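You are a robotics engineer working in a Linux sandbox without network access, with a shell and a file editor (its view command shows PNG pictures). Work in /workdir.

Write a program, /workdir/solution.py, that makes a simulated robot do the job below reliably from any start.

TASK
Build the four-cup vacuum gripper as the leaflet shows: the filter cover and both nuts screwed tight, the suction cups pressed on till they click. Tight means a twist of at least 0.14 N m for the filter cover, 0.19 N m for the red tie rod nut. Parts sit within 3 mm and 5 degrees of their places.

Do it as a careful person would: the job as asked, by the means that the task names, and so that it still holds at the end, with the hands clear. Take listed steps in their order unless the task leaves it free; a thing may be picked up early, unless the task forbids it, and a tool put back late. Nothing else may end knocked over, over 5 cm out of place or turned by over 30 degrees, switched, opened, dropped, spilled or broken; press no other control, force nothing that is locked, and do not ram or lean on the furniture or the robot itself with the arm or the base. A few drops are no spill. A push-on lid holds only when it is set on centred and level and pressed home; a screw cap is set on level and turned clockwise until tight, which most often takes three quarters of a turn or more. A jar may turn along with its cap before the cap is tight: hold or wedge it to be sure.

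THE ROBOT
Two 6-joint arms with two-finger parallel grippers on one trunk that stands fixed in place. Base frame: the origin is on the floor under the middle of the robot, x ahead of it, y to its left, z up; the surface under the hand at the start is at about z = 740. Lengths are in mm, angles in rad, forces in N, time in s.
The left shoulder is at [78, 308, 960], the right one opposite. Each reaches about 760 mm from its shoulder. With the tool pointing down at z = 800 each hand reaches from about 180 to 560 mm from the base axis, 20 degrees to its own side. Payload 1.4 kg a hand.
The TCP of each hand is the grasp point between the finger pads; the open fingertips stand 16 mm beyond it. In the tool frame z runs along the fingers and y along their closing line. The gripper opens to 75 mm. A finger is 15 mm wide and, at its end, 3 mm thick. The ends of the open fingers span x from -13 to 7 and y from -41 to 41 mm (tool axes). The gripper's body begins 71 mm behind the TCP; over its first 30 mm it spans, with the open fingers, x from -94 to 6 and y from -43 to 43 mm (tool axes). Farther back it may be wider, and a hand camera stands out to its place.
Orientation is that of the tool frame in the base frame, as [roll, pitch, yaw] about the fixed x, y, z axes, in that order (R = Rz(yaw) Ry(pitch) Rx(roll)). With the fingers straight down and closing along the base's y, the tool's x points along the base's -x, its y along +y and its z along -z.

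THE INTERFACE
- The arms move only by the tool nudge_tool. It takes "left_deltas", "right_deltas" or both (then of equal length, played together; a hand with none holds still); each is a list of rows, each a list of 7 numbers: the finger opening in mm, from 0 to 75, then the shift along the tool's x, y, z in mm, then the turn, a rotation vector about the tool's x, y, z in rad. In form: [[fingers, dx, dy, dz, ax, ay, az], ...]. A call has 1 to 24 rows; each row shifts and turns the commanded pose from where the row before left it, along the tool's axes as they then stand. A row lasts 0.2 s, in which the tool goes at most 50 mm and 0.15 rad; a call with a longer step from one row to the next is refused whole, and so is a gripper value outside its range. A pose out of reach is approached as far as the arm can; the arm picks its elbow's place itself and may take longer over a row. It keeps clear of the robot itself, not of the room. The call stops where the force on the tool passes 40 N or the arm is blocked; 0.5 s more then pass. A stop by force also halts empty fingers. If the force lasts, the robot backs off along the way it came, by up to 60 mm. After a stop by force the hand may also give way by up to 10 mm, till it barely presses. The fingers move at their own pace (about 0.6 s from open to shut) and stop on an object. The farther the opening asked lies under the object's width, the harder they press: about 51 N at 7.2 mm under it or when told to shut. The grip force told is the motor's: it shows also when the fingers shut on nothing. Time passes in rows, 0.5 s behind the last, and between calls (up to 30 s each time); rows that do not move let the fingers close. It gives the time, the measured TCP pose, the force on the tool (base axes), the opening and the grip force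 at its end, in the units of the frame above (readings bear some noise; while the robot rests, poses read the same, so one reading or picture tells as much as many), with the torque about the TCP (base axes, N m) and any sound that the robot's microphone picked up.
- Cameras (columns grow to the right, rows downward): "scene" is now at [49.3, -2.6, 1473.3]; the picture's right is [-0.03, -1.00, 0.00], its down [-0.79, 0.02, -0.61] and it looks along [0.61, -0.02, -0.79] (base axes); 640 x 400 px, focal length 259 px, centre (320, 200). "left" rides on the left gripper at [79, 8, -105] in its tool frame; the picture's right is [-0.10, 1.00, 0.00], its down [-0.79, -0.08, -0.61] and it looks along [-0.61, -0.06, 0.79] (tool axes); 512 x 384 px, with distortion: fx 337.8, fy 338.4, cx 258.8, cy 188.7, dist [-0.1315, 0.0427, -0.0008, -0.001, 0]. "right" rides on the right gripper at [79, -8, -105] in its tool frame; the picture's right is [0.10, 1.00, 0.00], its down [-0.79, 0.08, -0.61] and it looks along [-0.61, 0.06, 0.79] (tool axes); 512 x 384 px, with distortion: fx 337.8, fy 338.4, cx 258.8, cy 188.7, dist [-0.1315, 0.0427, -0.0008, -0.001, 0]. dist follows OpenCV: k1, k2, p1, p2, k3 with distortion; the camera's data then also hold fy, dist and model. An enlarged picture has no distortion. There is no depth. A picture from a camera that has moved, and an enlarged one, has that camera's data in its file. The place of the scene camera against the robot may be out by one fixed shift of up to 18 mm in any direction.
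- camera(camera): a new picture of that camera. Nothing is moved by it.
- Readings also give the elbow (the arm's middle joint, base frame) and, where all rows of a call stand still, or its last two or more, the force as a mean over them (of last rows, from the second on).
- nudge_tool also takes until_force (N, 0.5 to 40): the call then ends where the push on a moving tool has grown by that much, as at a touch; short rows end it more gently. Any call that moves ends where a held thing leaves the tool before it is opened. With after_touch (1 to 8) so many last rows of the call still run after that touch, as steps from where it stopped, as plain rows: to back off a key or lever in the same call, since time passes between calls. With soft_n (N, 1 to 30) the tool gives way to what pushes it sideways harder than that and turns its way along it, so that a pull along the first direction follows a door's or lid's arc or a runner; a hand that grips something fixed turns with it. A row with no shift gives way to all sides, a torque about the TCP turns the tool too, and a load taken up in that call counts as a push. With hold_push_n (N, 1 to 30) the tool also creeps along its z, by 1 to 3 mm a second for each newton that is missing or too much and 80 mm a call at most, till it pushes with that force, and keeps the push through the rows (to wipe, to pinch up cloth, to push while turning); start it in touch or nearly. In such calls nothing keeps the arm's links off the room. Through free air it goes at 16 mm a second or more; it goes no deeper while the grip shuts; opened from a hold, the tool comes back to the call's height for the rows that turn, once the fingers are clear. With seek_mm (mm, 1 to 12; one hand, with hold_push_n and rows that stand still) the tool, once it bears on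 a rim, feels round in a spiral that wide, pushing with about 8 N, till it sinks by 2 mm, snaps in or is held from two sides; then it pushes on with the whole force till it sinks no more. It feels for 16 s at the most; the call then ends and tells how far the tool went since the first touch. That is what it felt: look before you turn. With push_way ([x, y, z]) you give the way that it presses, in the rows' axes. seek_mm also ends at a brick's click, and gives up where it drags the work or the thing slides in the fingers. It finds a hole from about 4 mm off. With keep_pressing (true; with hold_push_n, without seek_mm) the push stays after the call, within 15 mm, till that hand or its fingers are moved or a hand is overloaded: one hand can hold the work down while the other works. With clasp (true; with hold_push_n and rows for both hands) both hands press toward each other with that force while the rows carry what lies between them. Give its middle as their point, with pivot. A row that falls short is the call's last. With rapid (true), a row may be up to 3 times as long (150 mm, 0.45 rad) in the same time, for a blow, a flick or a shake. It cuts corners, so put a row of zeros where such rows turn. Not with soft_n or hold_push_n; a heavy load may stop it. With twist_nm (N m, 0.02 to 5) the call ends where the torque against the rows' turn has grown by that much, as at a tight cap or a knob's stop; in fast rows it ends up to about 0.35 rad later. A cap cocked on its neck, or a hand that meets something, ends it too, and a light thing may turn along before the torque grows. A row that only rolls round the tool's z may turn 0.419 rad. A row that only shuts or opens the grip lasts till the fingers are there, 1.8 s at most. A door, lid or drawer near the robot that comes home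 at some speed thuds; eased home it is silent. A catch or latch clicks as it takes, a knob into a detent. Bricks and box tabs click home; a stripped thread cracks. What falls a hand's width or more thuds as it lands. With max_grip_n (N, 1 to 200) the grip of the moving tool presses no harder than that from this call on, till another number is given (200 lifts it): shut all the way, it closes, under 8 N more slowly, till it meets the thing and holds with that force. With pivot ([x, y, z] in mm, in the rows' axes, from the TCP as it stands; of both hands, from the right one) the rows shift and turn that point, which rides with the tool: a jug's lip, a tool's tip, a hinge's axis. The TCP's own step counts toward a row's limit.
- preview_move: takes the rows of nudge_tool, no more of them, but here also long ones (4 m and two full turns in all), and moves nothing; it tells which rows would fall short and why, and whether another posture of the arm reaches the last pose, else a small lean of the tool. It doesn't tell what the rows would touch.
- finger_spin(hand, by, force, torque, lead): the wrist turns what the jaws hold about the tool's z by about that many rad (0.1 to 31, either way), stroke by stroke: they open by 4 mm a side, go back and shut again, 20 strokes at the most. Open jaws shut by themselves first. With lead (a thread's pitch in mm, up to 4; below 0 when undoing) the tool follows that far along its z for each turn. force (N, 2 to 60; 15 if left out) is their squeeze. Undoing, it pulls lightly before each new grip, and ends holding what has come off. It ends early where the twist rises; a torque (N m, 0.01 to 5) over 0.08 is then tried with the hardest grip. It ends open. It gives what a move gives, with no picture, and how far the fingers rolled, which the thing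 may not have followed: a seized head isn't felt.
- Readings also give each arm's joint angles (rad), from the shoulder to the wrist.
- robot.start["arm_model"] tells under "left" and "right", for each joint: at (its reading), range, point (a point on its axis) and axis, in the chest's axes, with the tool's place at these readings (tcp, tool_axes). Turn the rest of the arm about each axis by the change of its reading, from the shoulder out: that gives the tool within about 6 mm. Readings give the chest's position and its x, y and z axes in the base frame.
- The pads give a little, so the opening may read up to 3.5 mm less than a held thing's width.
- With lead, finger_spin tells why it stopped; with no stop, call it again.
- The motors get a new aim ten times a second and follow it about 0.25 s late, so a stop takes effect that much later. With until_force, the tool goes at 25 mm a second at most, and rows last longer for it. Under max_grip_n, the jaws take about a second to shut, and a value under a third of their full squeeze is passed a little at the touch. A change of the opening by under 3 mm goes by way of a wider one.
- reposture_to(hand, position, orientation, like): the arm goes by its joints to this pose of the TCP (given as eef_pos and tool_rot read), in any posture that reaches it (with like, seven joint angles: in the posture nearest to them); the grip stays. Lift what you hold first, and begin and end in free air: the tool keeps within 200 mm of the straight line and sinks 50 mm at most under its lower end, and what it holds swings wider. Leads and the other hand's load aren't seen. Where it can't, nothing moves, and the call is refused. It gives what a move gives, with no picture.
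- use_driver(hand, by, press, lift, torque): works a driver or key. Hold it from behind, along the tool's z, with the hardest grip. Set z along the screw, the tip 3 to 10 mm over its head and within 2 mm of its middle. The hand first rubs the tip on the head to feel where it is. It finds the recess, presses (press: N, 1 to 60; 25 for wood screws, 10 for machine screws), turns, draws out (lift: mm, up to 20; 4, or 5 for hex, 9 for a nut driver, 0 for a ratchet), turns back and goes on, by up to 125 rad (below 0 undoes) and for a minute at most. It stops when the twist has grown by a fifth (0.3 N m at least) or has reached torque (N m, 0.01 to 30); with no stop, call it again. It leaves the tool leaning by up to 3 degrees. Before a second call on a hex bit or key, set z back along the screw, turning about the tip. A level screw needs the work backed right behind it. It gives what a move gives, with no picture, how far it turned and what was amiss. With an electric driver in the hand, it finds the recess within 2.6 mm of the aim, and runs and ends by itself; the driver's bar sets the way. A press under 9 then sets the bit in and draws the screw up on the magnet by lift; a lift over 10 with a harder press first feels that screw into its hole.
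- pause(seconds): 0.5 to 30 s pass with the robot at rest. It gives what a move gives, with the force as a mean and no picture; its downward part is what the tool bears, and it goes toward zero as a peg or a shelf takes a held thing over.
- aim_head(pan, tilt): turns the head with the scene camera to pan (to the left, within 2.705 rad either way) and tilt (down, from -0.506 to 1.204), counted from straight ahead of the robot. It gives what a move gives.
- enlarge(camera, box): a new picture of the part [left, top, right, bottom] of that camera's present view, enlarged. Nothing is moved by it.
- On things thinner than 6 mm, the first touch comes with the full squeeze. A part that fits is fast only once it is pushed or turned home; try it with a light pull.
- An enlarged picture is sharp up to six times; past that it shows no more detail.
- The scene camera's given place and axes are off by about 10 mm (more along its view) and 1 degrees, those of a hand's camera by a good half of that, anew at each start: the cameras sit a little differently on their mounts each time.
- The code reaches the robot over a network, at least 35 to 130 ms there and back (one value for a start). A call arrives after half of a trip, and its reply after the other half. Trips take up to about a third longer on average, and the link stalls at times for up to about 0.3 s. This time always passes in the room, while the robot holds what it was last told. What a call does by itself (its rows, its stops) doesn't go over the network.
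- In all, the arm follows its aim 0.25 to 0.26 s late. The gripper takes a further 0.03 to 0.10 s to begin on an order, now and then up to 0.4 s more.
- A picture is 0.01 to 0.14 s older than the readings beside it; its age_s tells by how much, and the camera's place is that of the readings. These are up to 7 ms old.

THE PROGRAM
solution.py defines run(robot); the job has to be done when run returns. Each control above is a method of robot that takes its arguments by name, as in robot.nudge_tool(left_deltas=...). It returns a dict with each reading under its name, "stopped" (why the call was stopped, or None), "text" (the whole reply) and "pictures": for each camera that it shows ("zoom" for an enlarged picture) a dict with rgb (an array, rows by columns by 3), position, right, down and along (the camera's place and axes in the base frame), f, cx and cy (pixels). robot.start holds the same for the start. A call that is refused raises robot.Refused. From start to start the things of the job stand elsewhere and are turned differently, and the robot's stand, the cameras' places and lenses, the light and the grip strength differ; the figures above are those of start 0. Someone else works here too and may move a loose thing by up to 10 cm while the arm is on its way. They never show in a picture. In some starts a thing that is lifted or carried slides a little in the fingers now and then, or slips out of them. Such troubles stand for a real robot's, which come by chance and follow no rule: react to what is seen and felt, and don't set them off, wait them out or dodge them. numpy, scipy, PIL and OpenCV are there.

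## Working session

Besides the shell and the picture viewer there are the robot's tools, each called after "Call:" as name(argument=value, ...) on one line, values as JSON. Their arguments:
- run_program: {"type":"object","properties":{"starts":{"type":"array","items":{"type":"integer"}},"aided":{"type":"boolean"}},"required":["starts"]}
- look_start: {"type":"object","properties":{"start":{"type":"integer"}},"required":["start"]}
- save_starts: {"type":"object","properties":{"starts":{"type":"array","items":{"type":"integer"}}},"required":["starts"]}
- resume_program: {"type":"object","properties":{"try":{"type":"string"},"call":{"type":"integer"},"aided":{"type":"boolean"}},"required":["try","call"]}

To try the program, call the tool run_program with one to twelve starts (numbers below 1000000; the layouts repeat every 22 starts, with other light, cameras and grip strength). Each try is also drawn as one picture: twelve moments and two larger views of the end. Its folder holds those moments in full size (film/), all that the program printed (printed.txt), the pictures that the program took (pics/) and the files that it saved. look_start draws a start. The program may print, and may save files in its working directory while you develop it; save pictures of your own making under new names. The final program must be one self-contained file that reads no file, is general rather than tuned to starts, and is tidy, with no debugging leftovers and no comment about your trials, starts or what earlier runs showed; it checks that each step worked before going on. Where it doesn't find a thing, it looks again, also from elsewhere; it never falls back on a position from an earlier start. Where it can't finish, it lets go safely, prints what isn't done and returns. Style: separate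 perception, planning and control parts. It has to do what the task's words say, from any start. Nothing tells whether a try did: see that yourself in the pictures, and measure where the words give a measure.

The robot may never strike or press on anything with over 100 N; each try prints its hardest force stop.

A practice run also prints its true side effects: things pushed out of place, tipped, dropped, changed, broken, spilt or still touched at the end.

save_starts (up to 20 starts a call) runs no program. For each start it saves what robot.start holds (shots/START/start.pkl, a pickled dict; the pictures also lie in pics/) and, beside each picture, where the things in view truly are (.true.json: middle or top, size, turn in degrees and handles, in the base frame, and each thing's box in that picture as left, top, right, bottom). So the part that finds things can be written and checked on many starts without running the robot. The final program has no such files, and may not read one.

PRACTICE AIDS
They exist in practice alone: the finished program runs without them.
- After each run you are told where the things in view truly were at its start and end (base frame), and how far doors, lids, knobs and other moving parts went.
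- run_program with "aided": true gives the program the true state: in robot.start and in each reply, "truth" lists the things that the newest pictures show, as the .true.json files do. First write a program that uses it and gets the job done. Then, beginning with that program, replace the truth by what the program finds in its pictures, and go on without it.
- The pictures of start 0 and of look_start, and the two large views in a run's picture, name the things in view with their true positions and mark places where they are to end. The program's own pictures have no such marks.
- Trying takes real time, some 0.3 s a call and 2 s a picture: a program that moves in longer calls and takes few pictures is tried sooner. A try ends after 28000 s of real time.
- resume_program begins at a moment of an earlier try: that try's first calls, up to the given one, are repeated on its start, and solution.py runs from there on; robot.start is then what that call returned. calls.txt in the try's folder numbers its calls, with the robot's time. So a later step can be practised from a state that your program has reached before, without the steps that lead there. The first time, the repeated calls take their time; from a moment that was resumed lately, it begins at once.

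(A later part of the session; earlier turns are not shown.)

```bash
cd /workdir && wc -l src/*.py exp/hooks.py exp/e9.py && cat src/a_base.py src/b_solids.py src/c_parts.py
```

```text
   184 src/a_base.py
   176 src/b_solids.py
   179 src/c_parts.py
   215 src/d_view.py
   386 src/e_find.py
   113 src/f_calibrate.py
    99 src/g_world.py
   326 src/h_plan.py
   164 src/i_control.py
   237 src/j_job.py
    67 exp/hooks.py
    69 exp/e9.py
  2215 total
"""Builds the four-cup vacuum gripper of the leaflet with two arms and three cameras."""
import functools
import itertools
import math

import cv2
import numpy as np
from scipy.optimize import least_squares
from scipy.spatial import ConvexHull
from scipy.spatial.transform import Rotation

# ======================================================================================
# Geometry helpers
# ======================================================================================

UP = np.array([0.0, 0.0, 1.0])
RAD = math.pi / 180


def vec(*values):
    return np.array(values, float)


def unit(v):
    return np.asarray(v, float) / max(np.linalg.norm(v), 1e-12)


def norm(v):
    return float(np.linalg.norm(v))


def wrap(angle):
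    return (angle + math.pi) % (2 * math.pi) - math.pi


def rot(rotvec):
    return cv2.Rodrigues(np.asarray(rotvec, float).reshape(3, 1))[0]


def rotvec(matrix):
    return Rotation.from_matrix(matrix).as_rotvec()


def rot_z(angle):
    c, s = math.cos(angle), math.sin(angle)
    return np.array([[c, -s, 0], [s, c, 0], [0, 0, 1.0]])


def rot_y(angle):
    c, s = math.cos(angle), math.sin(angle)
    return np.array([[c, 0, s], [0, 1.0, 0], [-s, 0, c]])


def rot_x(angle):
    c, s = math.cos(angle), math.sin(angle)
    return np.array([[1.0, 0, 0], [0, c, -s], [0, s, c]])


def angle_between(a, b):
    return math.atan2(norm(np.cross(a, b)), float(np.dot(a, b)))


def turn_onto(a, b):
    """The smallest rotation that takes direction a to direction b."""
    axis = np.cross(a, b)
    if norm(axis) < 1e-9:
        axis = np.cross(a, vec(1, 0.01, 0.02))
    return rot(unit(axis) * angle_between(a, b))


def heading(angle):
    return vec(math.cos(angle), math.sin(angle), 0)


def azimuth(v):
    return math.atan2(v[1], v[0])


class Pose:
    """A rigid transform: rotation matrix R and position p."""

    def __init__(self, R=None, p=None):
        self.R = np.eye(3) if R is None else np.array(R, float)
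        self.p = np.zeros(3) if p is None else np.array(p, float)

    def __mul__(self, other):
        return Pose(self.R @ other.R, self.R @ other.p + self.p)

    def __call__(self, points):
        return np.asarray(points, float) @ self.R.T + self.p

    @property
    def axis(self):
        return self.R[:, 2]

    @property
    def yaw(self):
        return azimuth(self.R[:, 0])

    def inv(self):
        return Pose(self.R.T, -self.R.T @ self.p)

    def shifted(self, shift):
        return Pose(self.R, self.p + shift)

    def nudged(self, twist):
        """Shifted by twist[:3] and turned about its own origin by twist[3:], in the outer axes."""
        return Pose(rot(twist[3:]) @ self.R, self.p + twist[:3])

    def turned_about(self, R, point):
        return Pose(R @ self.R, R @ (self.p - point) + point)

    def twist_to(self, other):
        return np.r_[other.p - self.p, rotvec(other.R @ self.R.T)]


def tool_axes(direction, lean):
    """Tool orientation with a level closing line: the fingers point down, leaning by `lean`
    toward the azimuth `direction`, and the camera sits on the side opposite to `direction`."""
    return rot_z(direction) @ rot_y(-lean) @ np.diag([-1.0, 1.0, -1.0])


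# ======================================================================================
# Arm kinematics
# ======================================================================================

SIDE = {'left': 1.0, 'right': -1.0}
SHOULDER_X, SHOULDER_Y, SHOULDER_Z, SHOULDER_OUT = 60.0, 300.0, 960.0, 20.0
UPPER_ARM, FOREARM, WRIST_DROP = 264.0, (245.0, 60.0), 74.0
TOOL_OFFSET, TOOL_LENGTH = 44.0, 166.3
JOINT_LOW = vec(-1.3, -1.2, 0.45, -1.535, 0.2, -2.059)
JOINT_HIGH = vec(1.7, 2.0, 2.9, 1.535, 2.94, 2.059)
JOINT_STIFFNESS = vec(80, 80, 80, 10, 10, 10)


def shoulder(hand):
    return vec(SHOULDER_X, SIDE[hand] * SHOULDER_Y, SHOULDER_Z)


def arm_frames(hand, q):
    """The frames behind the six joints, and the tool pose last."""
    s = SIDE[hand]
    steps = [Pose(rot_z(-s * q[0]), shoulder(hand)),
             Pose(rot_y(q[1]), (SHOULDER_OUT, 0, 0)),
             Pose(rot_y(q[2] - math.pi / 2), (0, 0, UPPER_ARM)),
             Pose(rot_y(q[3] - math.pi / 2), (FOREARM[0], 0, FOREARM[1])),
             Pose(rot_x(s * (q[4] - math.pi / 2)), (0, 0, -WRIST_DROP)),
             Pose(rot_z(s * q[5])),
             Pose(np.diag([-1.0, 1.0, -1.0]), (-TOOL_OFFSET, 0, -TOOL_LENGTH))]
    return list(itertools.accumulate(steps, lambda a, b: a * b))


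def tool_pose(hand, q):
    return arm_frames(hand, q)[-1]


def joints_for(hand, R, p):
    """Elbow-up joint angles for one tool pose or a stack of them, whatever their limits; NaN where the arm is too short."""
    s = SIDE[hand]
    wrist = R @ (-TOOL_OFFSET, 0, -TOOL_LENGTH) + p - shoulder(hand)
    swing = np.arctan2(wrist[..., 1], wrist[..., 0])
    cos, sin = np.cos(swing)[..., None], np.sin(swing)[..., None]
    ahead, aside = cos * R[..., 0, :] + sin * R[..., 1, :], cos * R[..., 1, :] - sin * R[..., 0, :]
    pitch = np.arctan2(-ahead[..., 2], -R[..., 2, 2])
    side_tilt, roll = np.arcsin(np.clip(aside[..., 2], -1, 1)), np.arctan2(-aside[..., 0], aside[..., 1])
    x = np.hypot(wrist[..., 0], wrist[..., 1]) - SHOULDER_OUT + WRIST_DROP * np.sin(pitch)
    z = wrist[..., 2] + WRIST_DROP * np.cos(pitch)
    span, forearm = np.hypot(x, z), math.hypot(*FOREARM)
    span = np.where((span > 100) & (span < UPPER_ARM + forearm), span, np.nan)
    upper = np.arctan2(x, z) - np.arccos((UPPER_ARM ** 2 + span ** 2 - forearm ** 2) / (2 * UPPER_ARM * span))
    lower = math.atan2(FOREARM[1], FOREARM[0]) - np.arctan2(z - UPPER_ARM * np.cos(upper), x - UPPER_ARM * np.sin(upper))
    return np.stack([-s * swing, upper, lower - upper + math.pi / 2, wrap(pitch - lower + math.pi / 2),
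                     s * side_tilt + math.pi / 2, s * roll], axis=-1)


def joint_slack(q):
    """How far the joint that is nearest to a limit is from it; negative beyond the limits or out of reach."""
    return np.nan_to_num(np.minimum(q - JOINT_LOW, JOINT_HIGH - q).min(-1), nan=-1.0)


def giving(hand, q, force):
    """How far the soft joints give way under a force at the TCP."""
    jacobian = np.array([tool_pose(hand, q + 1e-3 * step).p - tool_pose(hand, q).p for step in np.eye(6)])
    return jacobian @ force / JOINT_STIFFNESS


# ======================================================================================
# Solid models: what the parts look like from a given eye point
# ======================================================================================

NOTHING, GREEN, BEIGE, METAL, MIRROR, WIRE, WHITE, HOLE, BLACK, BRASS, RED, TEAL, BLUE, PAPER = range(14)


class Shape:
    """A rigid solid made of upright cones and convex blocks, with the edges a camera can see."""

    def __init__(self):
        self.cones, self.blocks, self.rings, self.lines = [], [], [], []
        self._tables = None

    def lathe(self, profile, material, at=(0.0, 0.0), smooth=()):
        """A solid of revolution. The profile runs outward, up and inward again as (r, z) or
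        (r, z, material of the stretch that ends there); corners listed in smooth show no ring."""
        for k, (a, b) in enumerate(zip(profile, profile[1:])):
            self.cones.append((*at, a[0], a[1], b[0], b[1], b[2] if len(b) > 2 else material))
        for k, corner in enumerate(profile):
            if corner[0] > 0 and k not in smooth:
                self.rings.append((*at, corner[0], corner[1]))
        return self

    def block(self, corners, material):
        hull = ConvexHull(np.array(corners, float))
        self.blocks.append((np.unique(hull.equations.round(6), axis=0), material, hull.points[hull.vertices]))
        return self

    def prism(self, outline, z0, z1, material, sharp=True):
        self.block([(x, y, z) for x, y in outline for z in (z0, z1)], material)
        for a, b in zip(outline, outline[1:] + outline[:1]):
            self.lines += [((*a, z), (*b, z)) for z in (z0, z1)]
            if sharp:
                self.lines.append(((*a, z0), (*a, z1)))
        return self

    def box(self, length, width, z0, z1, material):
        x, y = length / 2, width / 2
        return self.prism([(-x, -y), (x, -y), (x, y), (-x, y)], z0, z1, material)

    def bore(self, x, radius, z, material=HOLE):
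        """A hole in a flat top, seen as a dark disc."""
        return self.lathe([(radius, z + 0.02), (0, z + 0.02)], material, (x, 0.0))

    def join(self, other, shift):
        x, y, z = shift
        self.cones += [tuple(np.add(cone, (x, y, 0, z, 0, z, 0))) for cone in other.cones]
        self.rings += [tuple(np.add(ring, (x, y, 0, z))) for ring in other.rings]
        self.lines += [np.add(line, shift) for line in other.lines]
        for _, material, corners in other.blocks:
            self.block(corners + shift, material)
        return self

    @property
    def tables(self):
        if self._tables is None:
            cones = np.array(self.cones, float).reshape(-1, 7)
            points = [b[2] for b in self.blocks] + [np.array(l, float) for l in self.lines]
            for sx, sy in ((1, 0), (-1, 0), (0, 1), (0, -1)):
                for r, z in ((2, 3), (4, 5)):
                    points.append(np.c_[cones[:, 0] + sx * cones[:, r], cones[:, 1] + sy * cones[:, r], cones[:, z]])
            points = np.concatenate(points)
            middle = (points.min(0) + points.max(0)) / 2
            self._tables = cones, middle, np.linalg.norm(points - middle, axis=1).max() * 1.05 + 1, points
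        return self._tables

    @property
    def middle(self):
        return self.tables[1]

    @property
    def radius(self):
        return self.tables[2]

    @property
    def extremes(self):
        return self.tables[3]

    def box_corners(self):
        return np.array(list(itertools.product(*zip(self.extremes.min(0), self.extremes.max(0)))))

    def pieces(self):
        """The corners of convex pieces that together cover the solid."""
        circle = np.array([heading(k * math.pi / 8) for k in range(16)])
        return [block[2] for block in self.blocks] + [
            np.r_[(x, y, z0) + r0 * circle, (x, y, z1) + r1 * circle] for x, y, r0, z0, r1, z1, _ in self.cones if z1 > z0]

    def cast(self, eye, rays):
        """Distance along each unit ray to the solid (inf where it misses) and the material hit."""
        cones, middle, radius, _ = self.tables
        depth, material = np.full(len(rays), np.inf), np.zeros(len(rays), int)
        ahead = rays @ (middle - eye)
        near = np.flatnonzero((norm(middle - eye) ** 2 - ahead ** 2 < radius ** 2) & (ahead > -radius))
        if not len(near):
            return depth, material
        d = rays[near]
        hits, kinds = [], []
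        with np.errstate(all='ignore'):
            if len(cones):
                cx, cy, r0, z0, r1, z1, kind = cones.T
                ox, oy, dx, dy, dz = eye[0] - cx, eye[1] - cy, d[:, :1], d[:, 1:2], d[:, 2:]
                flat = np.abs(z1 - z0) < 1e-6
                slope = (r1 - r0) / np.where(flat, 1, z1 - z0)
                r_eye = r0 + slope * (eye[2] - z0)
                a = dx * dx + dy * dy - (slope * dz) ** 2
                b = ox * dx + oy * dy - r_eye * slope * dz
                root = np.sqrt(b * b - a * (ox * ox + oy * oy - r_eye ** 2))
                best = np.full(a.shape, np.inf)
                for t in ((-b - root) / a, (-b + root) / a):
                    z = eye[2] + t * dz
                    best = np.where((t > 0) & ((z - z0) * (z - z1) <= 0) & (t < best), t, best)
                t = (z0 - eye[2]) / dz
                r = np.hypot(ox + t * dx, oy + t * dy)
                hits.append(np.where(flat, np.where((t > 0) & ((r - r0) * (r - r1) <= 0), t, np.inf), best))
                kinds += list(kind.astype(int))
            for planes, kind, _ in self.blocks:
                rate = d @ planes[:, :3].T
                t = -(planes[:, :3] @ eye + planes[:, 3]) / np.where(rate == 0, 1e-12, rate)
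                enter, leave = np.where(rate < 0, t, -np.inf).max(1), np.where(rate >= 0, t, np.inf).min(1)
                hits.append(np.where((enter < leave) & (enter > 0), enter, np.inf)[:, None])
                kinds.append(kind)
        hits = np.concatenate(hits, axis=1)
        first = hits.argmin(1)
        depth[near] = hits[np.arange(len(near)), first]
        material[near] = np.where(np.isfinite(depth[near]), np.array(kinds)[first], NOTHING)
        return depth, material

    def edges(self, eye, spacing):
        """Points about `spacing` apart on all creases and outlines, and their tangents."""
        lines = list(self.lines)
        for cx, cy, r0, z0, r1, z1, _ in self.cones:
            if z1 - z0 < 1.5:
                continue
            away = math.hypot(eye[0] - cx, eye[1] - cy)
            cosine = (r0 + (r1 - r0) / (z1 - z0) * (eye[2] - z0)) / max(away, 1e-6)
            if abs(cosine) < 1:
                for turn in (math.acos(cosine), -math.acos(cosine)):
                    c, s, _ = heading(math.atan2(eye[1] - cy, eye[0] - cx) + turn)
                    lines.append(((cx + r0 * c, cy + r0 * s, z0), (cx + r1 * c, cy + r1 * s, z1)))
        points, tangents = [], []
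        if lines:
            ends = np.array(lines, float)
            span = ends[:, 1] - ends[:, 0]
            length = np.linalg.norm(span, axis=1)
            which, share = spread(length / spacing, 1)
            points.append(ends[which, 0] + share[:, None] * span[which])
            tangents.append((span / length[:, None])[which])
        if self.rings:
            rings = np.array(self.rings, float)
            which, share = spread(2 * math.pi * rings[:, 2] / spacing, 10)
            (cx, cy, r, z), c, s = rings[which].T, np.cos(2 * math.pi * share), np.sin(2 * math.pi * share)
            points.append(np.c_[cx + r * c, cy + r * s, z])
            tangents.append(np.c_[-s, c, 0 * c])
        return np.concatenate(points), np.concatenate(tangents)


def spread(amounts, least):
    """For each curve so many evenly spread samples: the curve's index and the share along it."""
    counts = np.maximum(np.round(amounts).astype(int), least)
    which = np.repeat(np.arange(len(counts)), counts)
    return which, (np.arange(len(which)) - np.repeat(np.cumsum(counts) - counts, counts) + 0.5) / counts[which]


def cast_all(bodies, eye, rays):
    """The first hit of each ray among (shape, pose) pairs: distance, material, index of the body."""
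    depth, material, owner = np.full(len(rays), np.inf), np.zeros(len(rays), int), np.full(len(rays), -1)
    for k, (shape, pose) in enumerate(bodies):
        d, m = shape.cast(pose.R.T @ (eye - pose.p), rays @ pose.R)
        nearer = d < depth
        depth[nearer], material[nearer], owner[nearer] = d[nearer], m[nearer], k
    return depth, material, owner


# ======================================================================================
# The kit: its parts, its two boards, the places of the leaflet, and the robot's hand
# ======================================================================================

TABLE_Z = 740.0
ROD_X, ROD_TOP, STATIONS = 80.0, 112.0, (-40.0, 40.0, -120.0, 120.0)
BOARD_SIZE, BOARD_TOP = vec(280, 240), 8.0


class Kind:
    """A sort of thing; a round one has its foot at the origin and its axis along z.

    grip         (z, width) of the place where it is held; low_grip is the same for one that stands on its head
    grip_play    how far above that place the fingers may hold it
    free_fall    how far above its seat it may be let go
    waist        (z, height above the ground, tilt) of the point that it rests about when it lies on its side
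    steadiness   how far it may be tilted and still settle upright
    torque       the twist that it is screwed on with, if it has a thread
    squeeze      the force that it is held with
    weight       in N, where it bends the arm
    """

    def __init__(self, name, shape, material, grip=None, waist=None, reversible=False, low_grip=None, side_grip=None,
                 grip_play=3.5, free_fall=3.5, steadiness=12, torque=0.0, squeeze=20.0, weight=0.0):
        self.name, self.shape, self.material, self.waist, self.reversible = name, shape, material, waist, reversible
        self.grip, self.low_grip, self.side_grip = grip, low_grip or grip, side_grip or grip
        self.grip_play, self.free_fall = grip_play, free_fall
        self.steadiness, self.topple_cost, self.torque = steadiness * RAD, 0.5 * (steadiness < 5), torque
        self.squeeze, self.weight = squeeze, weight
        self.height = float(shape.extremes[:, 2].max())

    @property
    def round(self):
        return self.waist is not None

    def upright(self, spot, yaw=0.0):
        return Pose(rot_z(yaw), spot)

    def inverted(self, spot):
        return Pose(rot_y(math.pi), spot + self.height * UP)

    def lying(self, spot, yaw):
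        z, height, tilt = self.waist
        R = rot_z(yaw) @ rot_y(tilt * RAD)
        return Pose(R, spot + height * UP - z * R[:, 2])


def flange_shape():
    plate = [(88 + 12 * math.cos(a), 13 + 12 * math.sin(a)) for a in np.linspace(0, 90, 5) * RAD]
    quarter = plate + [(52 * math.cos(a), 52 * math.sin(a)) for a in np.linspace(28.7, 90, 9) * RAD]
    half = quarter + [(-x, y) for x, y in quarter[-2::-1]]
    rim = half + [(-x, -y) for x, y in half]
    shape = Shape().block([(sx * x, sy * y, z) for x, y in plate for sx in (1, -1) for sy in (1, -1) for z in (0, 12)], METAL)
    shape.lathe([(52, 0), (52, 12), (0, 12)], METAL, smooth=(0, 1)).box(72, 38, 12, 28, BLUE)
    shape.lines += [((*a, z), (*b, z)) for a, b in zip(rim, rim[1:] + rim[:1]) for z in (0, 12)]
    shape.lathe([(11.8, 28), (11.8, 34), (10.2, 34), (9, 32.7), (9, 28.1, HOLE), (0, 28.1, HOLE)], BRASS, smooth=(2, 4))
    for x in (-ROD_X, ROD_X):
        shape.lathe([(4, 12), (4, 101), (4.3, 101), (4.3, 110.5), (3, ROD_TOP), (0, ROD_TOP)], MIRROR, (x, 0), smooth=(1, 2, 3))
    for at in itertools.product((-25, 25), (-35, 35)):
        shape.lathe([(3.5, 12), (2.1, 14), (0, 14)], HOLE, at, smooth=(1,))
    return shape


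def carrier_shape():
    shape = Shape().box(270, 32, 0, 10, BLACK)
    for x in (-ROD_X, ROD_X):
        shape.lathe([(11, 10), (11, 36), (4.6, 36), (0, 36)], BLACK, (x, 0))
    for x in STATIONS:
        shape.lathe([(6.45, 10), (6.45, 17.5), (5.6, 17.5), (4.35, 16.1), (0, 16, HOLE)], BRASS, (x, 0), smooth=(2,))
    return shape


def keeper_shape():
    shape = Shape().box(270, 28, 0, 8, METAL)
    for x in (-ROD_X, ROD_X) + STATIONS:
        shape.bore(x, 6.8 if x in STATIONS else 4.7, 8)
    return shape


def board_shape(material, pegs, sockets=()):
    shape = Shape().box(*BOARD_SIZE, 0, BOARD_TOP, material)
    for x, y, radius, top in pegs:
        shape.lathe([(radius, BOARD_TOP), (radius, top), (0, top)], METAL, (x, y))
    for at in sockets:
        shape.lathe([(9.5, BOARD_TOP), (9.5, 26), (4.5, 26), (0, 26, HOLE)], METAL, at)
    return shape


def leaflet_shape():
    sheet = Pose(rot_y(25 * RAD))([(0, -212, 1), (0, 212, 1), (0, 212, 305), (0, -212, 305)])
    shape = Shape().block(np.r_[sheet, sheet + (3, 0, -1)], PAPER)
    shape.lines += [(sheet[k - 1], sheet[k]) for k in range(4)]
    return shape


PEG_ROWS = (-87, -29, 29, 87)
BOARDS = [Kind('green board', board_shape(GREEN, [(100, -80, 3.3, 22), (40, -80, 3.3, 22), (-20, -80, 3.3, 18)]), GREEN),
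          Kind('beige board', board_shape(BEIGE, [(35, y, 6, 13) for y in PEG_ROWS] + [(-30, y, 3, 14) for y in PEG_ROWS]
                                          + [(-92, y, 3.3, 18) for y in (-40, 40)], [(100, y) for y in PEG_ROWS]), BEIGE)]
LEAFLET = Kind('leaflet', leaflet_shape(), PAPER)
FLANGE = Kind('flange', flange_shape(), BLUE, (35, 23.6), steadiness=3, squeeze=60.0, weight=6.9)
CARRIER = Kind('carrier bar', carrier_shape(), BLACK, (7, 32), grip_play=4, free_fall=5, steadiness=3, squeeze=60.0, weight=1.3)
KEEPER = Kind('keeper bar', keeper_shape(), METAL, (7, 28), grip_play=4, free_fall=5, steadiness=3, squeeze=60.0, weight=0.8)
FILTER = Kind('filter element', Shape().lathe(
    [(0, 0, HOLE), (4, 0, HOLE), (7.7, 0), (7.7, 2), (8.35, 2), (8.35, 24), (7.7, 24), (7.7, 26), (4, 26), (0, 26, HOLE)],
    WHITE, smooth=(3, 4, 5, 6)), WHITE, (22, 16.2), (13, 8.2, 90), reversible=True)
COVER = Kind('filter cover', Shape().lathe(
    [(0, 0), (12.4, 0, HOLE), (15.5, 0), (15.5, 3), (15.9, 3), (15.9, 18.5), (15.5, 18.5), (15.3, 21), (13.5, 23.5), (0, 23.5)],
    BRASS, smooth=(3, 4, 5, 6, 7)), BRASS, (15, 31.5), (11, 15.8, 90), torque=0.3)
SPACER = Kind('spacer', Shape().lathe(
    [(0, 0), (4.5, 0, HOLE), (10.9, 0), (10.9, 44, MIRROR), (5.75, 44), (4.5, 42.9), (0, 42.9, HOLE)],
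    METAL), METAL, (36, 21.6), (22, 10.9, 90), reversible=True, free_fall=20, steadiness=6)
SPRING = Kind('spring', Shape().lathe(
    [(6.95, 1), (8.7, 1), (8.7, 19), (6.95, 19), (6.95, 1)], WIRE, smooth=(0, 4)), WIRE, (13, 17.4), (10, 8.7, 90), reversible=True)
PLUNGER = Kind('plunger', Shape().lathe(
    [(0, 0), (4, 0, MIRROR), (4, 32.2, MIRROR), (10, 32.2), (10, 37.3), (6, 37.3), (6, 50.9), (4.65, 52.4),
     (3.5, 52.4), (3.5, 59.2), (2.3, 60.5), (0, 60.5)], BRASS), BRASS, (47.5, 12), (34.5, 10.2, 85), side_grip=(34.7, 20), steadiness=3)
NUT = Kind('nut', Shape().lathe(
    [(0, 0), (4.3, 0, HOLE), (9, 0), (9, 3), (7.5, 3), (7.5, 18.7), (12.8, 18.7), (12.8, 30.2), (12, 31), (0, 31)],
    RED, smooth=(7,)), RED, (25, 25.2), (19, 12.7, 85), torque=0.35)
CUP = Kind('suction cup', Shape().lathe(
    [(0, 0), (3.7, 0, HOLE), (9, 0), (9, 10.2), (8, 11.2), (13.5, 15), (8.1, 18), (16, 23.9), (15.7, 25), (0, 23)],
    TEAL, smooth=(4, 6)), TEAL, (21, 32), (15, 12.9, 72), low_grip=(13.5, 27))


class Slot:
    """The place of one part in the frame of the flange, and the height from which on it is a close fit."""

    def __init__(self, kind, x, z, mouth):
        self.kind, self.at, self.depth = kind, vec(x, 0, z), mouth - z


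STEPS = [[Slot(FILTER, 0, 20, 34)],
         [Slot(COVER, 0, 28, 34)],
         [Slot(SPACER, x, 12, ROD_TOP) for x in (-ROD_X, ROD_X)],
         [Slot(CARRIER, 0, 56, ROD_TOP)],
         [Slot(SPRING, x, 66, 73.5) for x in STATIONS],
         [Slot(PLUNGER, x, 53.3, 73.5) for x in STATIONS],
         [Slot(KEEPER, 0, 92, ROD_TOP)],
         [Slot(NUT, x, 100, ROD_TOP) for x in (-ROD_X, ROD_X)],
         [Slot(CUP, x, 105.7, 113.8) for x in STATIONS]]

# Sections through a finger, in the tool frame: z, near x, far x, thickness, and how far the inner
# face falls back at the near and at the far edge.
FINGER = [(16, 6, -6.7, 2.8, 0, 0), (-11, 6.1, -28.9, 7.6, 0, 0.7), (-44.5, 6.3, -60.6, 21.7, 2, 3.2),
          (-52, 7, -96, 27, 2.5, 4), (-72, 7, -96, 27, 2.5, 4)]


def nominal_mount(hand):
    s = SIDE[hand]
    axes = np.array([[-0.097 * s, 0.995, 0], [-0.787, -0.077 * s, -0.612], [-0.609, -0.06 * s, 0.791]])
    return Pose(Rotation.from_matrix(axes.T).as_matrix(), (79, 8 * s, -105))


def finger_sections(opening, side, margin=0.0):
    return [[(x, side * (opening / 2 + y), z + margin)
             for x, y in ((near + margin, inner - margin), (near + margin, thick + margin),
                          (far - margin, thick + margin), (far - margin, back - margin))]
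            for z, near, far, thick, inner, back in FINGER]


def finger_shape(opening, sections=3, margin=0.0):
    """Both fingers in the tool frame, with those of their edges that stand out in the hand's picture."""
    shape = Shape()
    for side in (-1, 1):
        corners = finger_sections(opening, side, margin)[:sections]
        for a, b in zip(corners, corners[1:]):
            shape.block(a + b, BLACK)
            shape.lines += [(a[1], b[1]), (a[3], b[3])]
        shape.lines += [(corners[0][0], corners[0][1]), (corners[0][0], corners[0][3])]
    return shape


def hand_shape(opening, margin):
    """All of the hand that hides things from its camera."""
    rack = list(itertools.product((-96, 7 + margin), (-70, 70), (-59 + margin, -90)))
    return finger_shape(opening, len(FINGER), margin).block(rack, BLACK)
```

```bash
cd /workdir && cat src/d_view.py src/f_calibrate.py src/g_world.py
```

```text
# ======================================================================================
# Perception: pictures, and fitting solid models to their edges
# ======================================================================================

OUTLINE_STEP = 4.0


class View:
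    """An undistorted picture, the pose of its camera and whatever else hides things in it."""

    def __init__(self, picture, pose, balance=(1, 1, 1), screens=()):
        self.picture, self.balance = picture, balance
        self.rgb = np.asarray(picture['rgb'], np.float32) * np.asarray(balance, np.float32)
        self.glare = picture.get('glare', np.max(picture['rgb'], axis=-1) > 252)
        self.f = float(picture['f'])
        self.centre = vec(picture['cx'] - 0.5, picture['cy'] - 0.5)
        self.size = vec(self.rgb.shape[1], self.rgb.shape[0])
        self.pose = pose
        self.screens = list(screens)
        self.smooth = cv2.GaussianBlur(self.rgb, (0, 0), 0.7)

    def reduced(self, factor):
        """The same view with so many times fewer pixels each way."""
        if factor == 1:
            return self
        width, height = (self.size // factor).astype(int)

        def shrink(image):
            image = np.asarray(image, np.float32)[:height * factor, :width * factor]
            return cv2.resize(image, (width, height), interpolation=cv2.INTER_AREA)

        picture = {key: self.picture[key] / factor for key in ('f', 'cx', 'cy')}
        picture.update(rgb=shrink(self.picture['rgb']), glare=shrink(self.glare) > 0.6)
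        return View(picture, self.pose, self.balance, self.screens)

    def project(self, points):
        local = (np.asarray(points, float) - self.pose.p) @ self.pose.R
        return local[..., :2] / np.maximum(local[..., 2:], 1.0) * self.f + self.centre

    def rays(self, pixels):
        flat = (np.asarray(pixels, float) - self.centre) / self.f
        rays = np.concatenate([flat, np.ones(flat.shape[:-1] + (1,))], axis=-1) @ self.pose.R.T
        return rays / np.linalg.norm(rays, axis=-1, keepdims=True)

    def on_level(self, pixels, z):
        rays = self.rays(pixels)
        return self.pose.p + rays * ((z - self.pose.p[2]) / np.minimum(rays[..., 2:], -0.02))

    def scale(self, point):
        """Pixels per mm at a point."""
        return self.f / max(float((point - self.pose.p) @ self.pose.axis), 30.0)

    def holds(self, pixels, margin=0.0):
        return np.all((pixels >= margin) & (pixels <= self.size - 1 - margin), axis=-1)

    def sample(self, image, pixels):
        pixels = pixels.astype(np.float32)
        return cv2.remap(image, pixels[..., 0], pixels[..., 1], cv2.INTER_LINEAR, borderMode=cv2.BORDER_REPLICATE)

    def occluders(self):
        """The screens are fixed to the camera; here they are in the base frame."""
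        return [(shape, self.pose * pose) for shape, pose in self.screens]


def stitch(pictures):
    """One picture from overlapping enlargements of a camera at rest, with their brightness evened out."""
    first = pictures[0]
    corners = np.round([(first['cx'] - p['cx'], first['cy'] - p['cy']) for p in pictures]).astype(int)
    low = corners.min(0)
    height, width = first['rgb'].shape[:2]
    size = corners.max(0) - low + (width, height)
    canvas, glare = np.zeros((size[1], size[0], 3), np.float32), np.zeros(size[::-1], bool)
    for picture, (u, v) in zip(pictures, corners - low):
        tile, place = picture['rgb'].astype(np.float32), np.s_[v:v + height, u:u + width]
        shared = (canvas[place][..., 1] > 30) & (tile[..., 1] > 30) & (tile.max(-1) < 250) & ~glare[place]
        glare[place] = tile.max(-1) > 252
        if shared.sum() > 500:
            tile *= np.median(canvas[place][shared][:, 1] / tile[shared][:, 1])
        canvas[place] = tile
    return dict(rgb=canvas, glare=glare, f=first['f'], cx=first['cx'] - low[0], cy=first['cy'] - low[1])


def table_balance(view, ground):
    """The gains that make the table grey, from points most of which lie bare on it."""
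    pixels = view.project(ground)
    u, v = pixels[view.holds(pixels, 2)].astype(int).T
    rgb = view.smooth[v, u] / view.balance
    usable = ~view.glare[v, u] & (rgb[:, 1] > 0.6 * np.percentile(rgb[:, 1], 75))
    ratios = np.log((rgb[usable] + 1) / (rgb[usable, 1:2] + 1))
    crowd = (np.linalg.norm(ratios[:, None] - ratios[None, ::5], axis=-1) < 0.025).sum(1)
    return np.exp(-np.median(ratios[np.linalg.norm(ratios - ratios[crowd.argmax()], axis=1) < 0.04], axis=0))


class Outline:
    """Samples of the edges of some bodies that are visible in a view."""

    def __init__(self, view, bodies, others=(), step=OUTLINE_STEP, margin=3):
        eye = view.pose.p
        points, tangents, owner, index = [], [], [], []
        for k, (shape, pose) in enumerate(bodies):
            spacing = 2.0 ** (round(2 * math.log2(step / view.scale(pose(shape.middle)))) / 2)
            p, t = shape.edges(pose.R.T @ (eye - pose.p), spacing)
            points.append(pose(p))
            tangents.append(t @ pose.R.T)
            owner.append(np.full(len(p), k))
            index.append(np.arange(len(p)))
        points, tangents, owner, index = (np.concatenate(a) for a in (points, tangents, owner, index))
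        pixels = view.project(points)
        along = view.project(points + 0.1 * tangents) - pixels
        length = np.linalg.norm(along, axis=1)
        depth = (points - eye) @ view.pose.axis
        keep = np.flatnonzero(view.holds(pixels, margin) & (depth > 30) & (length * depth > 0.025 * view.f))
        points, pixels, owner, index = points[keep], pixels[keep], owner[keep], index[keep]
        normals = along[keep][:, ::-1] * (1, -1) / length[keep, None]
        distance = np.linalg.norm(points - eye, axis=1)
        reach = np.clip(0.25 * view.f / distance, 0.6, 1.5)[:, None]
        everything = list(bodies) + list(others)
        sides = [cast_all(everything, eye, view.rays(pixels + s * reach * normals)) for s in (-1, 1)]
        slack = 0.8 + 2.5 * reach[:, 0] * distance / view.f
        seen = np.maximum(sides[0][0], sides[1][0]) > distance - slack
        for s in (-1, 1):
            hidden = cast_all(view.occluders(), eye, view.rays(pixels + s * 2.5 * normals))[0]
            seen &= hidden > distance
        self.points, self.pixels, self.normals = points[seen], pixels[seen], normals[seen]
        self.owner, self.index = owner[seen], index[seen]
        self.sides = np.c_[sides[0][1], sides[1][1]][seen]

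    def __len__(self):
        return len(self.points)


def edge_contrast(before, after):
    """How much two colours differ, with changes of hue counted more than changes of brightness."""
    change = (after - before) / ((after + before).mean(-1, keepdims=True) / 2 + 20)
    grey = change.mean(-1, keepdims=True)
    hue = after / (after.mean(-1, keepdims=True) + 20) - before / (before.mean(-1, keepdims=True) + 20)
    hue -= hue.mean(-1, keepdims=True)
    return np.sqrt(grey[..., 0] ** 2 + 1.5 * (hue ** 2).sum(-1))


def find_edges(view, outline, reach):
    """For each sample the offset along its normal to the likeliest edge, and that edge's weight."""
    steps = np.arange(-math.ceil(reach) - 3, math.ceil(reach) + 3.1, 0.5)
    pixels = outline.pixels[:, None] + steps[None, :, None] * outline.normals[:, None]
    sideways = 1.3 * outline.normals[:, None, ::-1] * (1, -1)
    colours = sum(view.sample(view.smooth, pixels + s * sideways) for s in (-1, 0, 1)) / 3
    slope = np.linalg.norm(colours[:, 4:] - colours[:, :-4], axis=2)[:, 1:-1]
    contrast = edge_contrast(colours[:, :-6], colours[:, 6:])
    steps = steps[3:-3]
    strength = contrast / (contrast + 0.12)
    peak = (slope[:, 1:-1] >= slope[:, :-2]) & (slope[:, 1:-1] > slope[:, 2:])
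    score = peak * (strength * np.exp(-0.5 * (steps / (0.7 * reach)) ** 2))[:, 1:-1]
    best = score.argmax(1) + 1
    row = np.arange(len(best))
    a, b, c = slope[row, best - 1], slope[row, best], slope[row, best + 1]
    offset = steps[best] + 0.5 * np.clip(0.5 * (a - c) / np.minimum(a - 2 * b + c, -1e-6), -0.5, 0.5)
    weight = np.clip((strength[row, best] - 0.2) / 0.4, 0, 1) * (score.max(1) > 0)
    return offset, weight


def edge_jacobian(view, outline, pivot):
    """How the samples move along their normals as the bodies shift, and turn about the pivot."""
    local = (outline.points - view.pose.p) @ view.pose.R
    n = outline.normals
    gradient = np.c_[n, -(n * local[:, :2]).sum(1) / local[:, 2]] * (view.f / local[:, 2:]) @ view.pose.R.T
    return np.c_[gradient, np.cross(outline.points - pivot, gradient)]


class Fit:
    """The result of a fit: the motion that was found, how sure it is and how well the edges agree."""

    def __init__(self, motion, information, support, count):
        self.motion, self.information, self.support, self.count = motion, information, support, count


def pose_prior(shift, turn, axes=np.eye(3)):
    """The information matrix for standard deviations along and about the given axes."""
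    prior = np.zeros((6, 6))
    prior[:3, :3] = axes @ np.diag(np.ones(3) / np.square(shift)) @ axes.T
    prior[3:, 3:] = axes @ np.diag(np.ones(3) / np.square(turn)) @ axes.T
    return prior


def solve_edges(rows, reach, prior, so_far):
    """One robust step toward the edges found, from (Jacobian, offset, weight) of each view: the step,
    its information and the share of the edges that agree with it."""
    J, offset, weight = (np.concatenate(a) for a in zip(*rows))
    step = np.zeros(6)
    for width in (0.6 * reach, 0.4 * reach, 0.3 * reach):
        w = weight / (1 + ((offset - J @ step) / width) ** 2) ** 2 / (0.5 * reach) ** 2 * min(1.0, 150 / len(J))
        information = (J * w[:, None]).T @ J
        step = np.linalg.solve(information + prior, J.T @ (w * offset) - prior @ so_far)
    return step, information, float(np.mean(weight * np.exp(-0.5 * (offset - J @ step) ** 2)))


def fit_edges(views, bodies, others=(), reaches=(6, 4, 3, 2, 2), prior=None, pivot=None):
    """Moves the bodies as one till their edges lie on those of the views. prior is the information
    matrix of the motion (shift, and turn about the pivot) around no motion at all."""
    pivot = bodies[0][1](bodies[0][0].middle) if pivot is None else pivot
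    prior = pose_prior(30, 0.3) if prior is None else prior
    start = now = Pose(None, pivot)
    information, support, rows = np.zeros((6, 6)), 0.0, []
    for reach in reaches:
        motion, factor = now * start.inv(), 2 ** max(0, math.ceil(math.log2(reach / 8)))
        moved = [(shape, motion * pose) for shape, pose in bodies]
        outlines = [(view, Outline(view, moved, others)) for view in (view.reduced(factor) for view in views)]
        rows = [(edge_jacobian(view, outline, now.p), *find_edges(view, outline, reach / factor))
                for view, outline in outlines if len(outline)]
        if not rows:
            return Fit(motion, information, 0.0, 0)
        step, information, support = solve_edges(rows, reach / factor, prior, start.twist_to(now))
        now = now.nudged(step)
    return Fit(now * start.inv(), information, support, sum(len(row[1]) for row in rows))


# ======================================================================================
# Perception: where the hands and their cameras truly are
# ======================================================================================

class ArmModel:
    """Takes the joint readings of an arm to the true poses of its tool and its camera. It learns the
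    joints' zero errors, their sag under weight, the place of the arm and the seat of the camera."""

    ZEROS, PLACE, SAG, SEAT = slice(0, 6), slice(6, 12), slice(12, 16), slice(16, 22)
    USUAL = np.r_[np.zeros(12), 0.0, 0.0, 0.09, 0.13, np.zeros(6)]
    SPREAD = np.r_[0.02, 0.03, 0.03, 0.05, 0.04, 0.05, [22] * 3, [0.02] * 3, 0.02, 0.02, 0.04, 0.04, [4] * 3, [0.008] * 3]
    ROUGHNESS = vec(0.6, 0.6, 0.6, 0.003, 0.003, 0.003)
    GAZE = Pose(None, (0, 0, 230))

    def __init__(self, hand):
        self.hand, self.sightings = hand, []
        self.seat_seen, self.seat_weight = nominal_mount(hand), np.zeros((6, 6))
        self.adopt(self.USUAL)

    def adopt(self, values):
        self.values = values
        self.place = Pose(None, shoulder(self.hand)).nudged(values[self.PLACE]) * Pose(None, -shoulder(self.hand))
        self.mount = nominal_mount(self.hand).nudged(values[self.SEAT])

    def bend(self, q):
        """How far the joints truly stand from their readings."""
        frames = arm_frames(self.hand, q)
        weight_at = frames[-1]((-40, 0, -90))
        axes = [frames[1].R[:, 1]] * 3 + [SIDE[self.hand] * frames[4].R[:, 0]]
        levers = [axis[1] * (weight_at - frame.p)[0] - axis[0] * (weight_at - frame.p)[1]
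                  for axis, frame in zip(axes, frames[1:5])]
        return self.values[self.ZEROS] + np.r_[0, self.values[self.SAG] * levers / 1000, 0]

    def tool(self, q):
        return self.place * tool_pose(self.hand, q + self.bend(q))

    def camera(self, q):
        return self.tool(q) * self.mount

    def joints(self, pose):
        """The readings at which the tool has this pose; NaN if there are none."""
        local = self.place.inv() * pose
        true = joints_for(self.hand, local.R, local.p)
        return true - self.bend(true - self.bend(true))

    def rough_joints(self, R, p):
        """As joints, for a stack of poses and without the sag."""
        back = self.place.inv()
        return joints_for(self.hand, back.R @ R, back(p)) - self.values[self.ZEROS]

    def learn_seat(self, mount, information):
        self.seat_seen, self.seat_weight = mount, np.linalg.cholesky(information + 1e-9 * np.eye(6)).T
        self.refit()

    def learn(self, q, camera, information):
        """Enters a camera pose that was measured at these readings, with its information about the gaze point."""
        spread = np.linalg.inv(information + 1e-6 * np.eye(6)) + np.diag(self.ROUGHNESS ** 2)
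        self.sightings.append((q, camera * self.GAZE, np.linalg.cholesky(np.linalg.inv(spread)).T))
        self.refit()

    def misfits(self):
        return [weight @ (self.camera(q) * self.GAZE).twist_to(seen) for q, seen, weight in self.sightings]

    def refit(self):
        def residuals(x):
            self.adopt(self.USUAL + x * self.SPREAD)
            softened = [m / (1 + m @ m / 25) ** 0.25 for m in self.misfits()]
            return np.concatenate([x, self.seat_weight @ self.mount.twist_to(self.seat_seen)] + softened)

        residuals(least_squares(residuals, (self.values - self.USUAL) / self.SPREAD, method='lm', ftol=1e-4).x)


def camera_shifted(view, shift):
    """The pose of a camera that has been turned so that its picture moves by so many pixels."""
    return Pose(turn_onto(view.rays(view.centre + shift), view.rays(view.centre)) @ view.pose.R, view.pose.p)


def locate_camera(view, landmarks, others, lost):
    """The fit that puts the camera of a view right among known bodies. If it is lost, it first
    slides and turns their image over the picture."""
    if lost:
        evidence, start, tries = Evidence(view, 4), view.pose, []
        for roll in np.arange(-6, 6.1, 1.5) * RAD:
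            evidence.view.pose = start * Pose(rot_z(roll))
            worth, _, shift = evidence.slide(landmarks, 20, 0.3)
            tries.append((worth, camera_shifted(evidence.view, shift)))
        view.pose = max(tries, key=lambda t: t[0])[1]
    for reaches in ((16, 12, 10, 8, 6, 5) if lost else (8, 6, 4), (4, 3, 2, 2)):
        gaze = view.pose * ArmModel.GAZE
        fit = fit_edges([view], landmarks, others, reaches, pose_prior(12, 0.05), gaze.p)
        view.pose = fit.motion.inv() * view.pose
    return fit


def locate_fingers(shots, mount):
    """The seat of a hand's camera from (picture, opening) pairs in which the fingers stand out against
    the table: its pose in the tool frame, the information about it, and the share of edges that agree."""
    views = [(View(picture, mount), [(finger_shape(opening), Pose())]) for picture, opening in shots]
    evidence = Evidence(views[0][0], 1)
    shift = evidence.slide(views[0][1], 40, 20.0)[2]
    seat = mount.shifted(140 * (evidence.view.rays(evidence.view.centre) - evidence.view.rays(evidence.view.centre + shift)))
    prior = pose_prior(4, 0.008)
    for reach in (10, 8, 6, 4, 3, 2, 2, 2):
        rows = []
        for view, fingers in views:
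            view.pose = seat
            outline = Outline(view, fingers)
            rows.append((-edge_jacobian(view, outline, seat.p), *find_edges(view, outline, reach)))
        step, information, support = solve_edges(rows, reach, prior, mount.twist_to(seat))
        seat = seat.nudged(step)
    return seat, information, support


# ======================================================================================
# Perception: the state of the table
# ======================================================================================

ROUND_KINDS = (FILTER, COVER, SPACER, SPRING, PLUNGER, NUT, CUP)
TABLE_POINTS = np.array([(x, y, TABLE_Z) for x in range(280, 700, 15) for y in range(-600, 700, 15)], float)


class Setback(Exception):
    """A step did not work out; it may be tried again."""


class World:
    """What is known of the table: its top, the leaflet, the boards, the assembly and the loose parts."""

    def __init__(self):
        self.table, self.leaflet, self.scene_pose = None, None, None
        self.boards, self.loose, self.filled = [], [], []
        self.assembly, self.carried = Thing(FLANGE, Pose(None, TABLE_Z * UP)), False

    def things(self, *without):
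        standing = self.boards + [self.leaflet] + [self.assembly] * (not self.carried) + self.loose
        return [thing for thing in standing if thing not in without]

    def bodies(self, *without):
        return bodies_of(self.things(*without))

    def wanted(self, kind):
        return sum(slot.kind is kind and slot not in self.filled for slots in STEPS for slot in slots)

    def fill(self, slot):
        self.filled.append(slot)
        shape = Shape().join(self.assembly.shape, (0, 0, 0)).join(slot.kind.shape, slot.at)
        self.assembly = Thing(FLANGE, self.assembly.pose, shape)

    def seat(self, slot):
        return Thing(slot.kind, self.assembly.pose * Pose(None, slot.at))

    def remove(self, thing):
        self.loose = [other for other in self.loose if other is not thing]
        self.carried = thing is self.assembly

    def add(self, thing):
        if thing.kind is FLANGE:
            self.assembly, self.carried = thing.at(Pose(rot_z(thing.pose.yaw), (*thing.pose.p[:2], TABLE_Z))), False
            return self.assembly
        self.loose.append(thing)
        return thing

    def replace(self, old, new):
        self.remove(old)
        return self.add(new)

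    def read(self, picture, pose):
        """Finds everything anew in a picture of the whole table."""
        view = View(picture, self.scene_pose or pose)
        view = View(picture, view.pose, table_balance(view, TABLE_POINTS))
        table = self.table or Table(view)
        evidence = Evidence(view, 4, [], table)
        leaflet = self.leaflet or best_match(evidence, Thing(LEAFLET, Pose()), [
            table.frame * Pose(rot_z(yaw * RAD), (450, 0, 0)) for yaw in range(-20, 21, 5)], 120)
        boards = [find_large(evidence, Thing(kind, Pose(None, TABLE_Z * UP)), np.arange(-48, 49, 6) * RAD, 1)
                  for kind in BOARDS]
        if leaflet:
            evidence.paint(leaflet.body)
        assembly = find_large(evidence, self.assembly, np.arange(0, 180, 6) * RAD)
        if None in boards + [assembly, leaflet]:
            raise Setback('the flange, a board or the leaflet is not in view')
        if self.scene_pose is None:
            start = view.pose
            for _ in range(2):
                view.pose = level_camera(view, boards + [assembly])
            foot = view.on_level(View(picture, start).project(leaflet.pose.p), TABLE_Z)
            self.leaflet = refined(view, leaflet.at(Pose(leaflet.pose.R, foot)))
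            self.scene_pose, self.table, self.boards, self.assembly = view.pose, Table(view), boards, assembly
        else:
            self.boards, self.assembly = [refined(view, board) for board in boards], refined(view, assembly)
        self.loose = []
        evidence = Evidence(view, 4, self.bodies(), self.table)
        for kind in (CARRIER, KEEPER):
            bar = self.wanted(kind) and find_large(evidence, Thing(kind, Pose(None, (TABLE_Z + 6) * UP)),
                                                   np.arange(0, 180, 6) * RAD)
            if bar:
                self.loose.append(sight_bar(evidence, bar, self.bodies(), self.boards, 0.5).thing)
                evidence.paint(self.loose[-1].body)
        self.add_round_parts(Evidence(view, 2, self.bodies(), self.table), 0.5)
        return view

    def missing(self, kind):
        return self.wanted(kind) - sum(thing.kind is kind for thing in self.loose)

    def add_round_parts(self, evidence, height_error):
        """Enters the likeliest of the parts in a view that are still missing."""
        kinds = [kind for kind in ROUND_KINDS if self.missing(kind)]
        for sighting in find_round_parts(evidence, kinds, self.bodies(), self.boards, height_error):
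            if self.missing(sighting.thing.kind):
                self.loose.append(sighting.thing)
```

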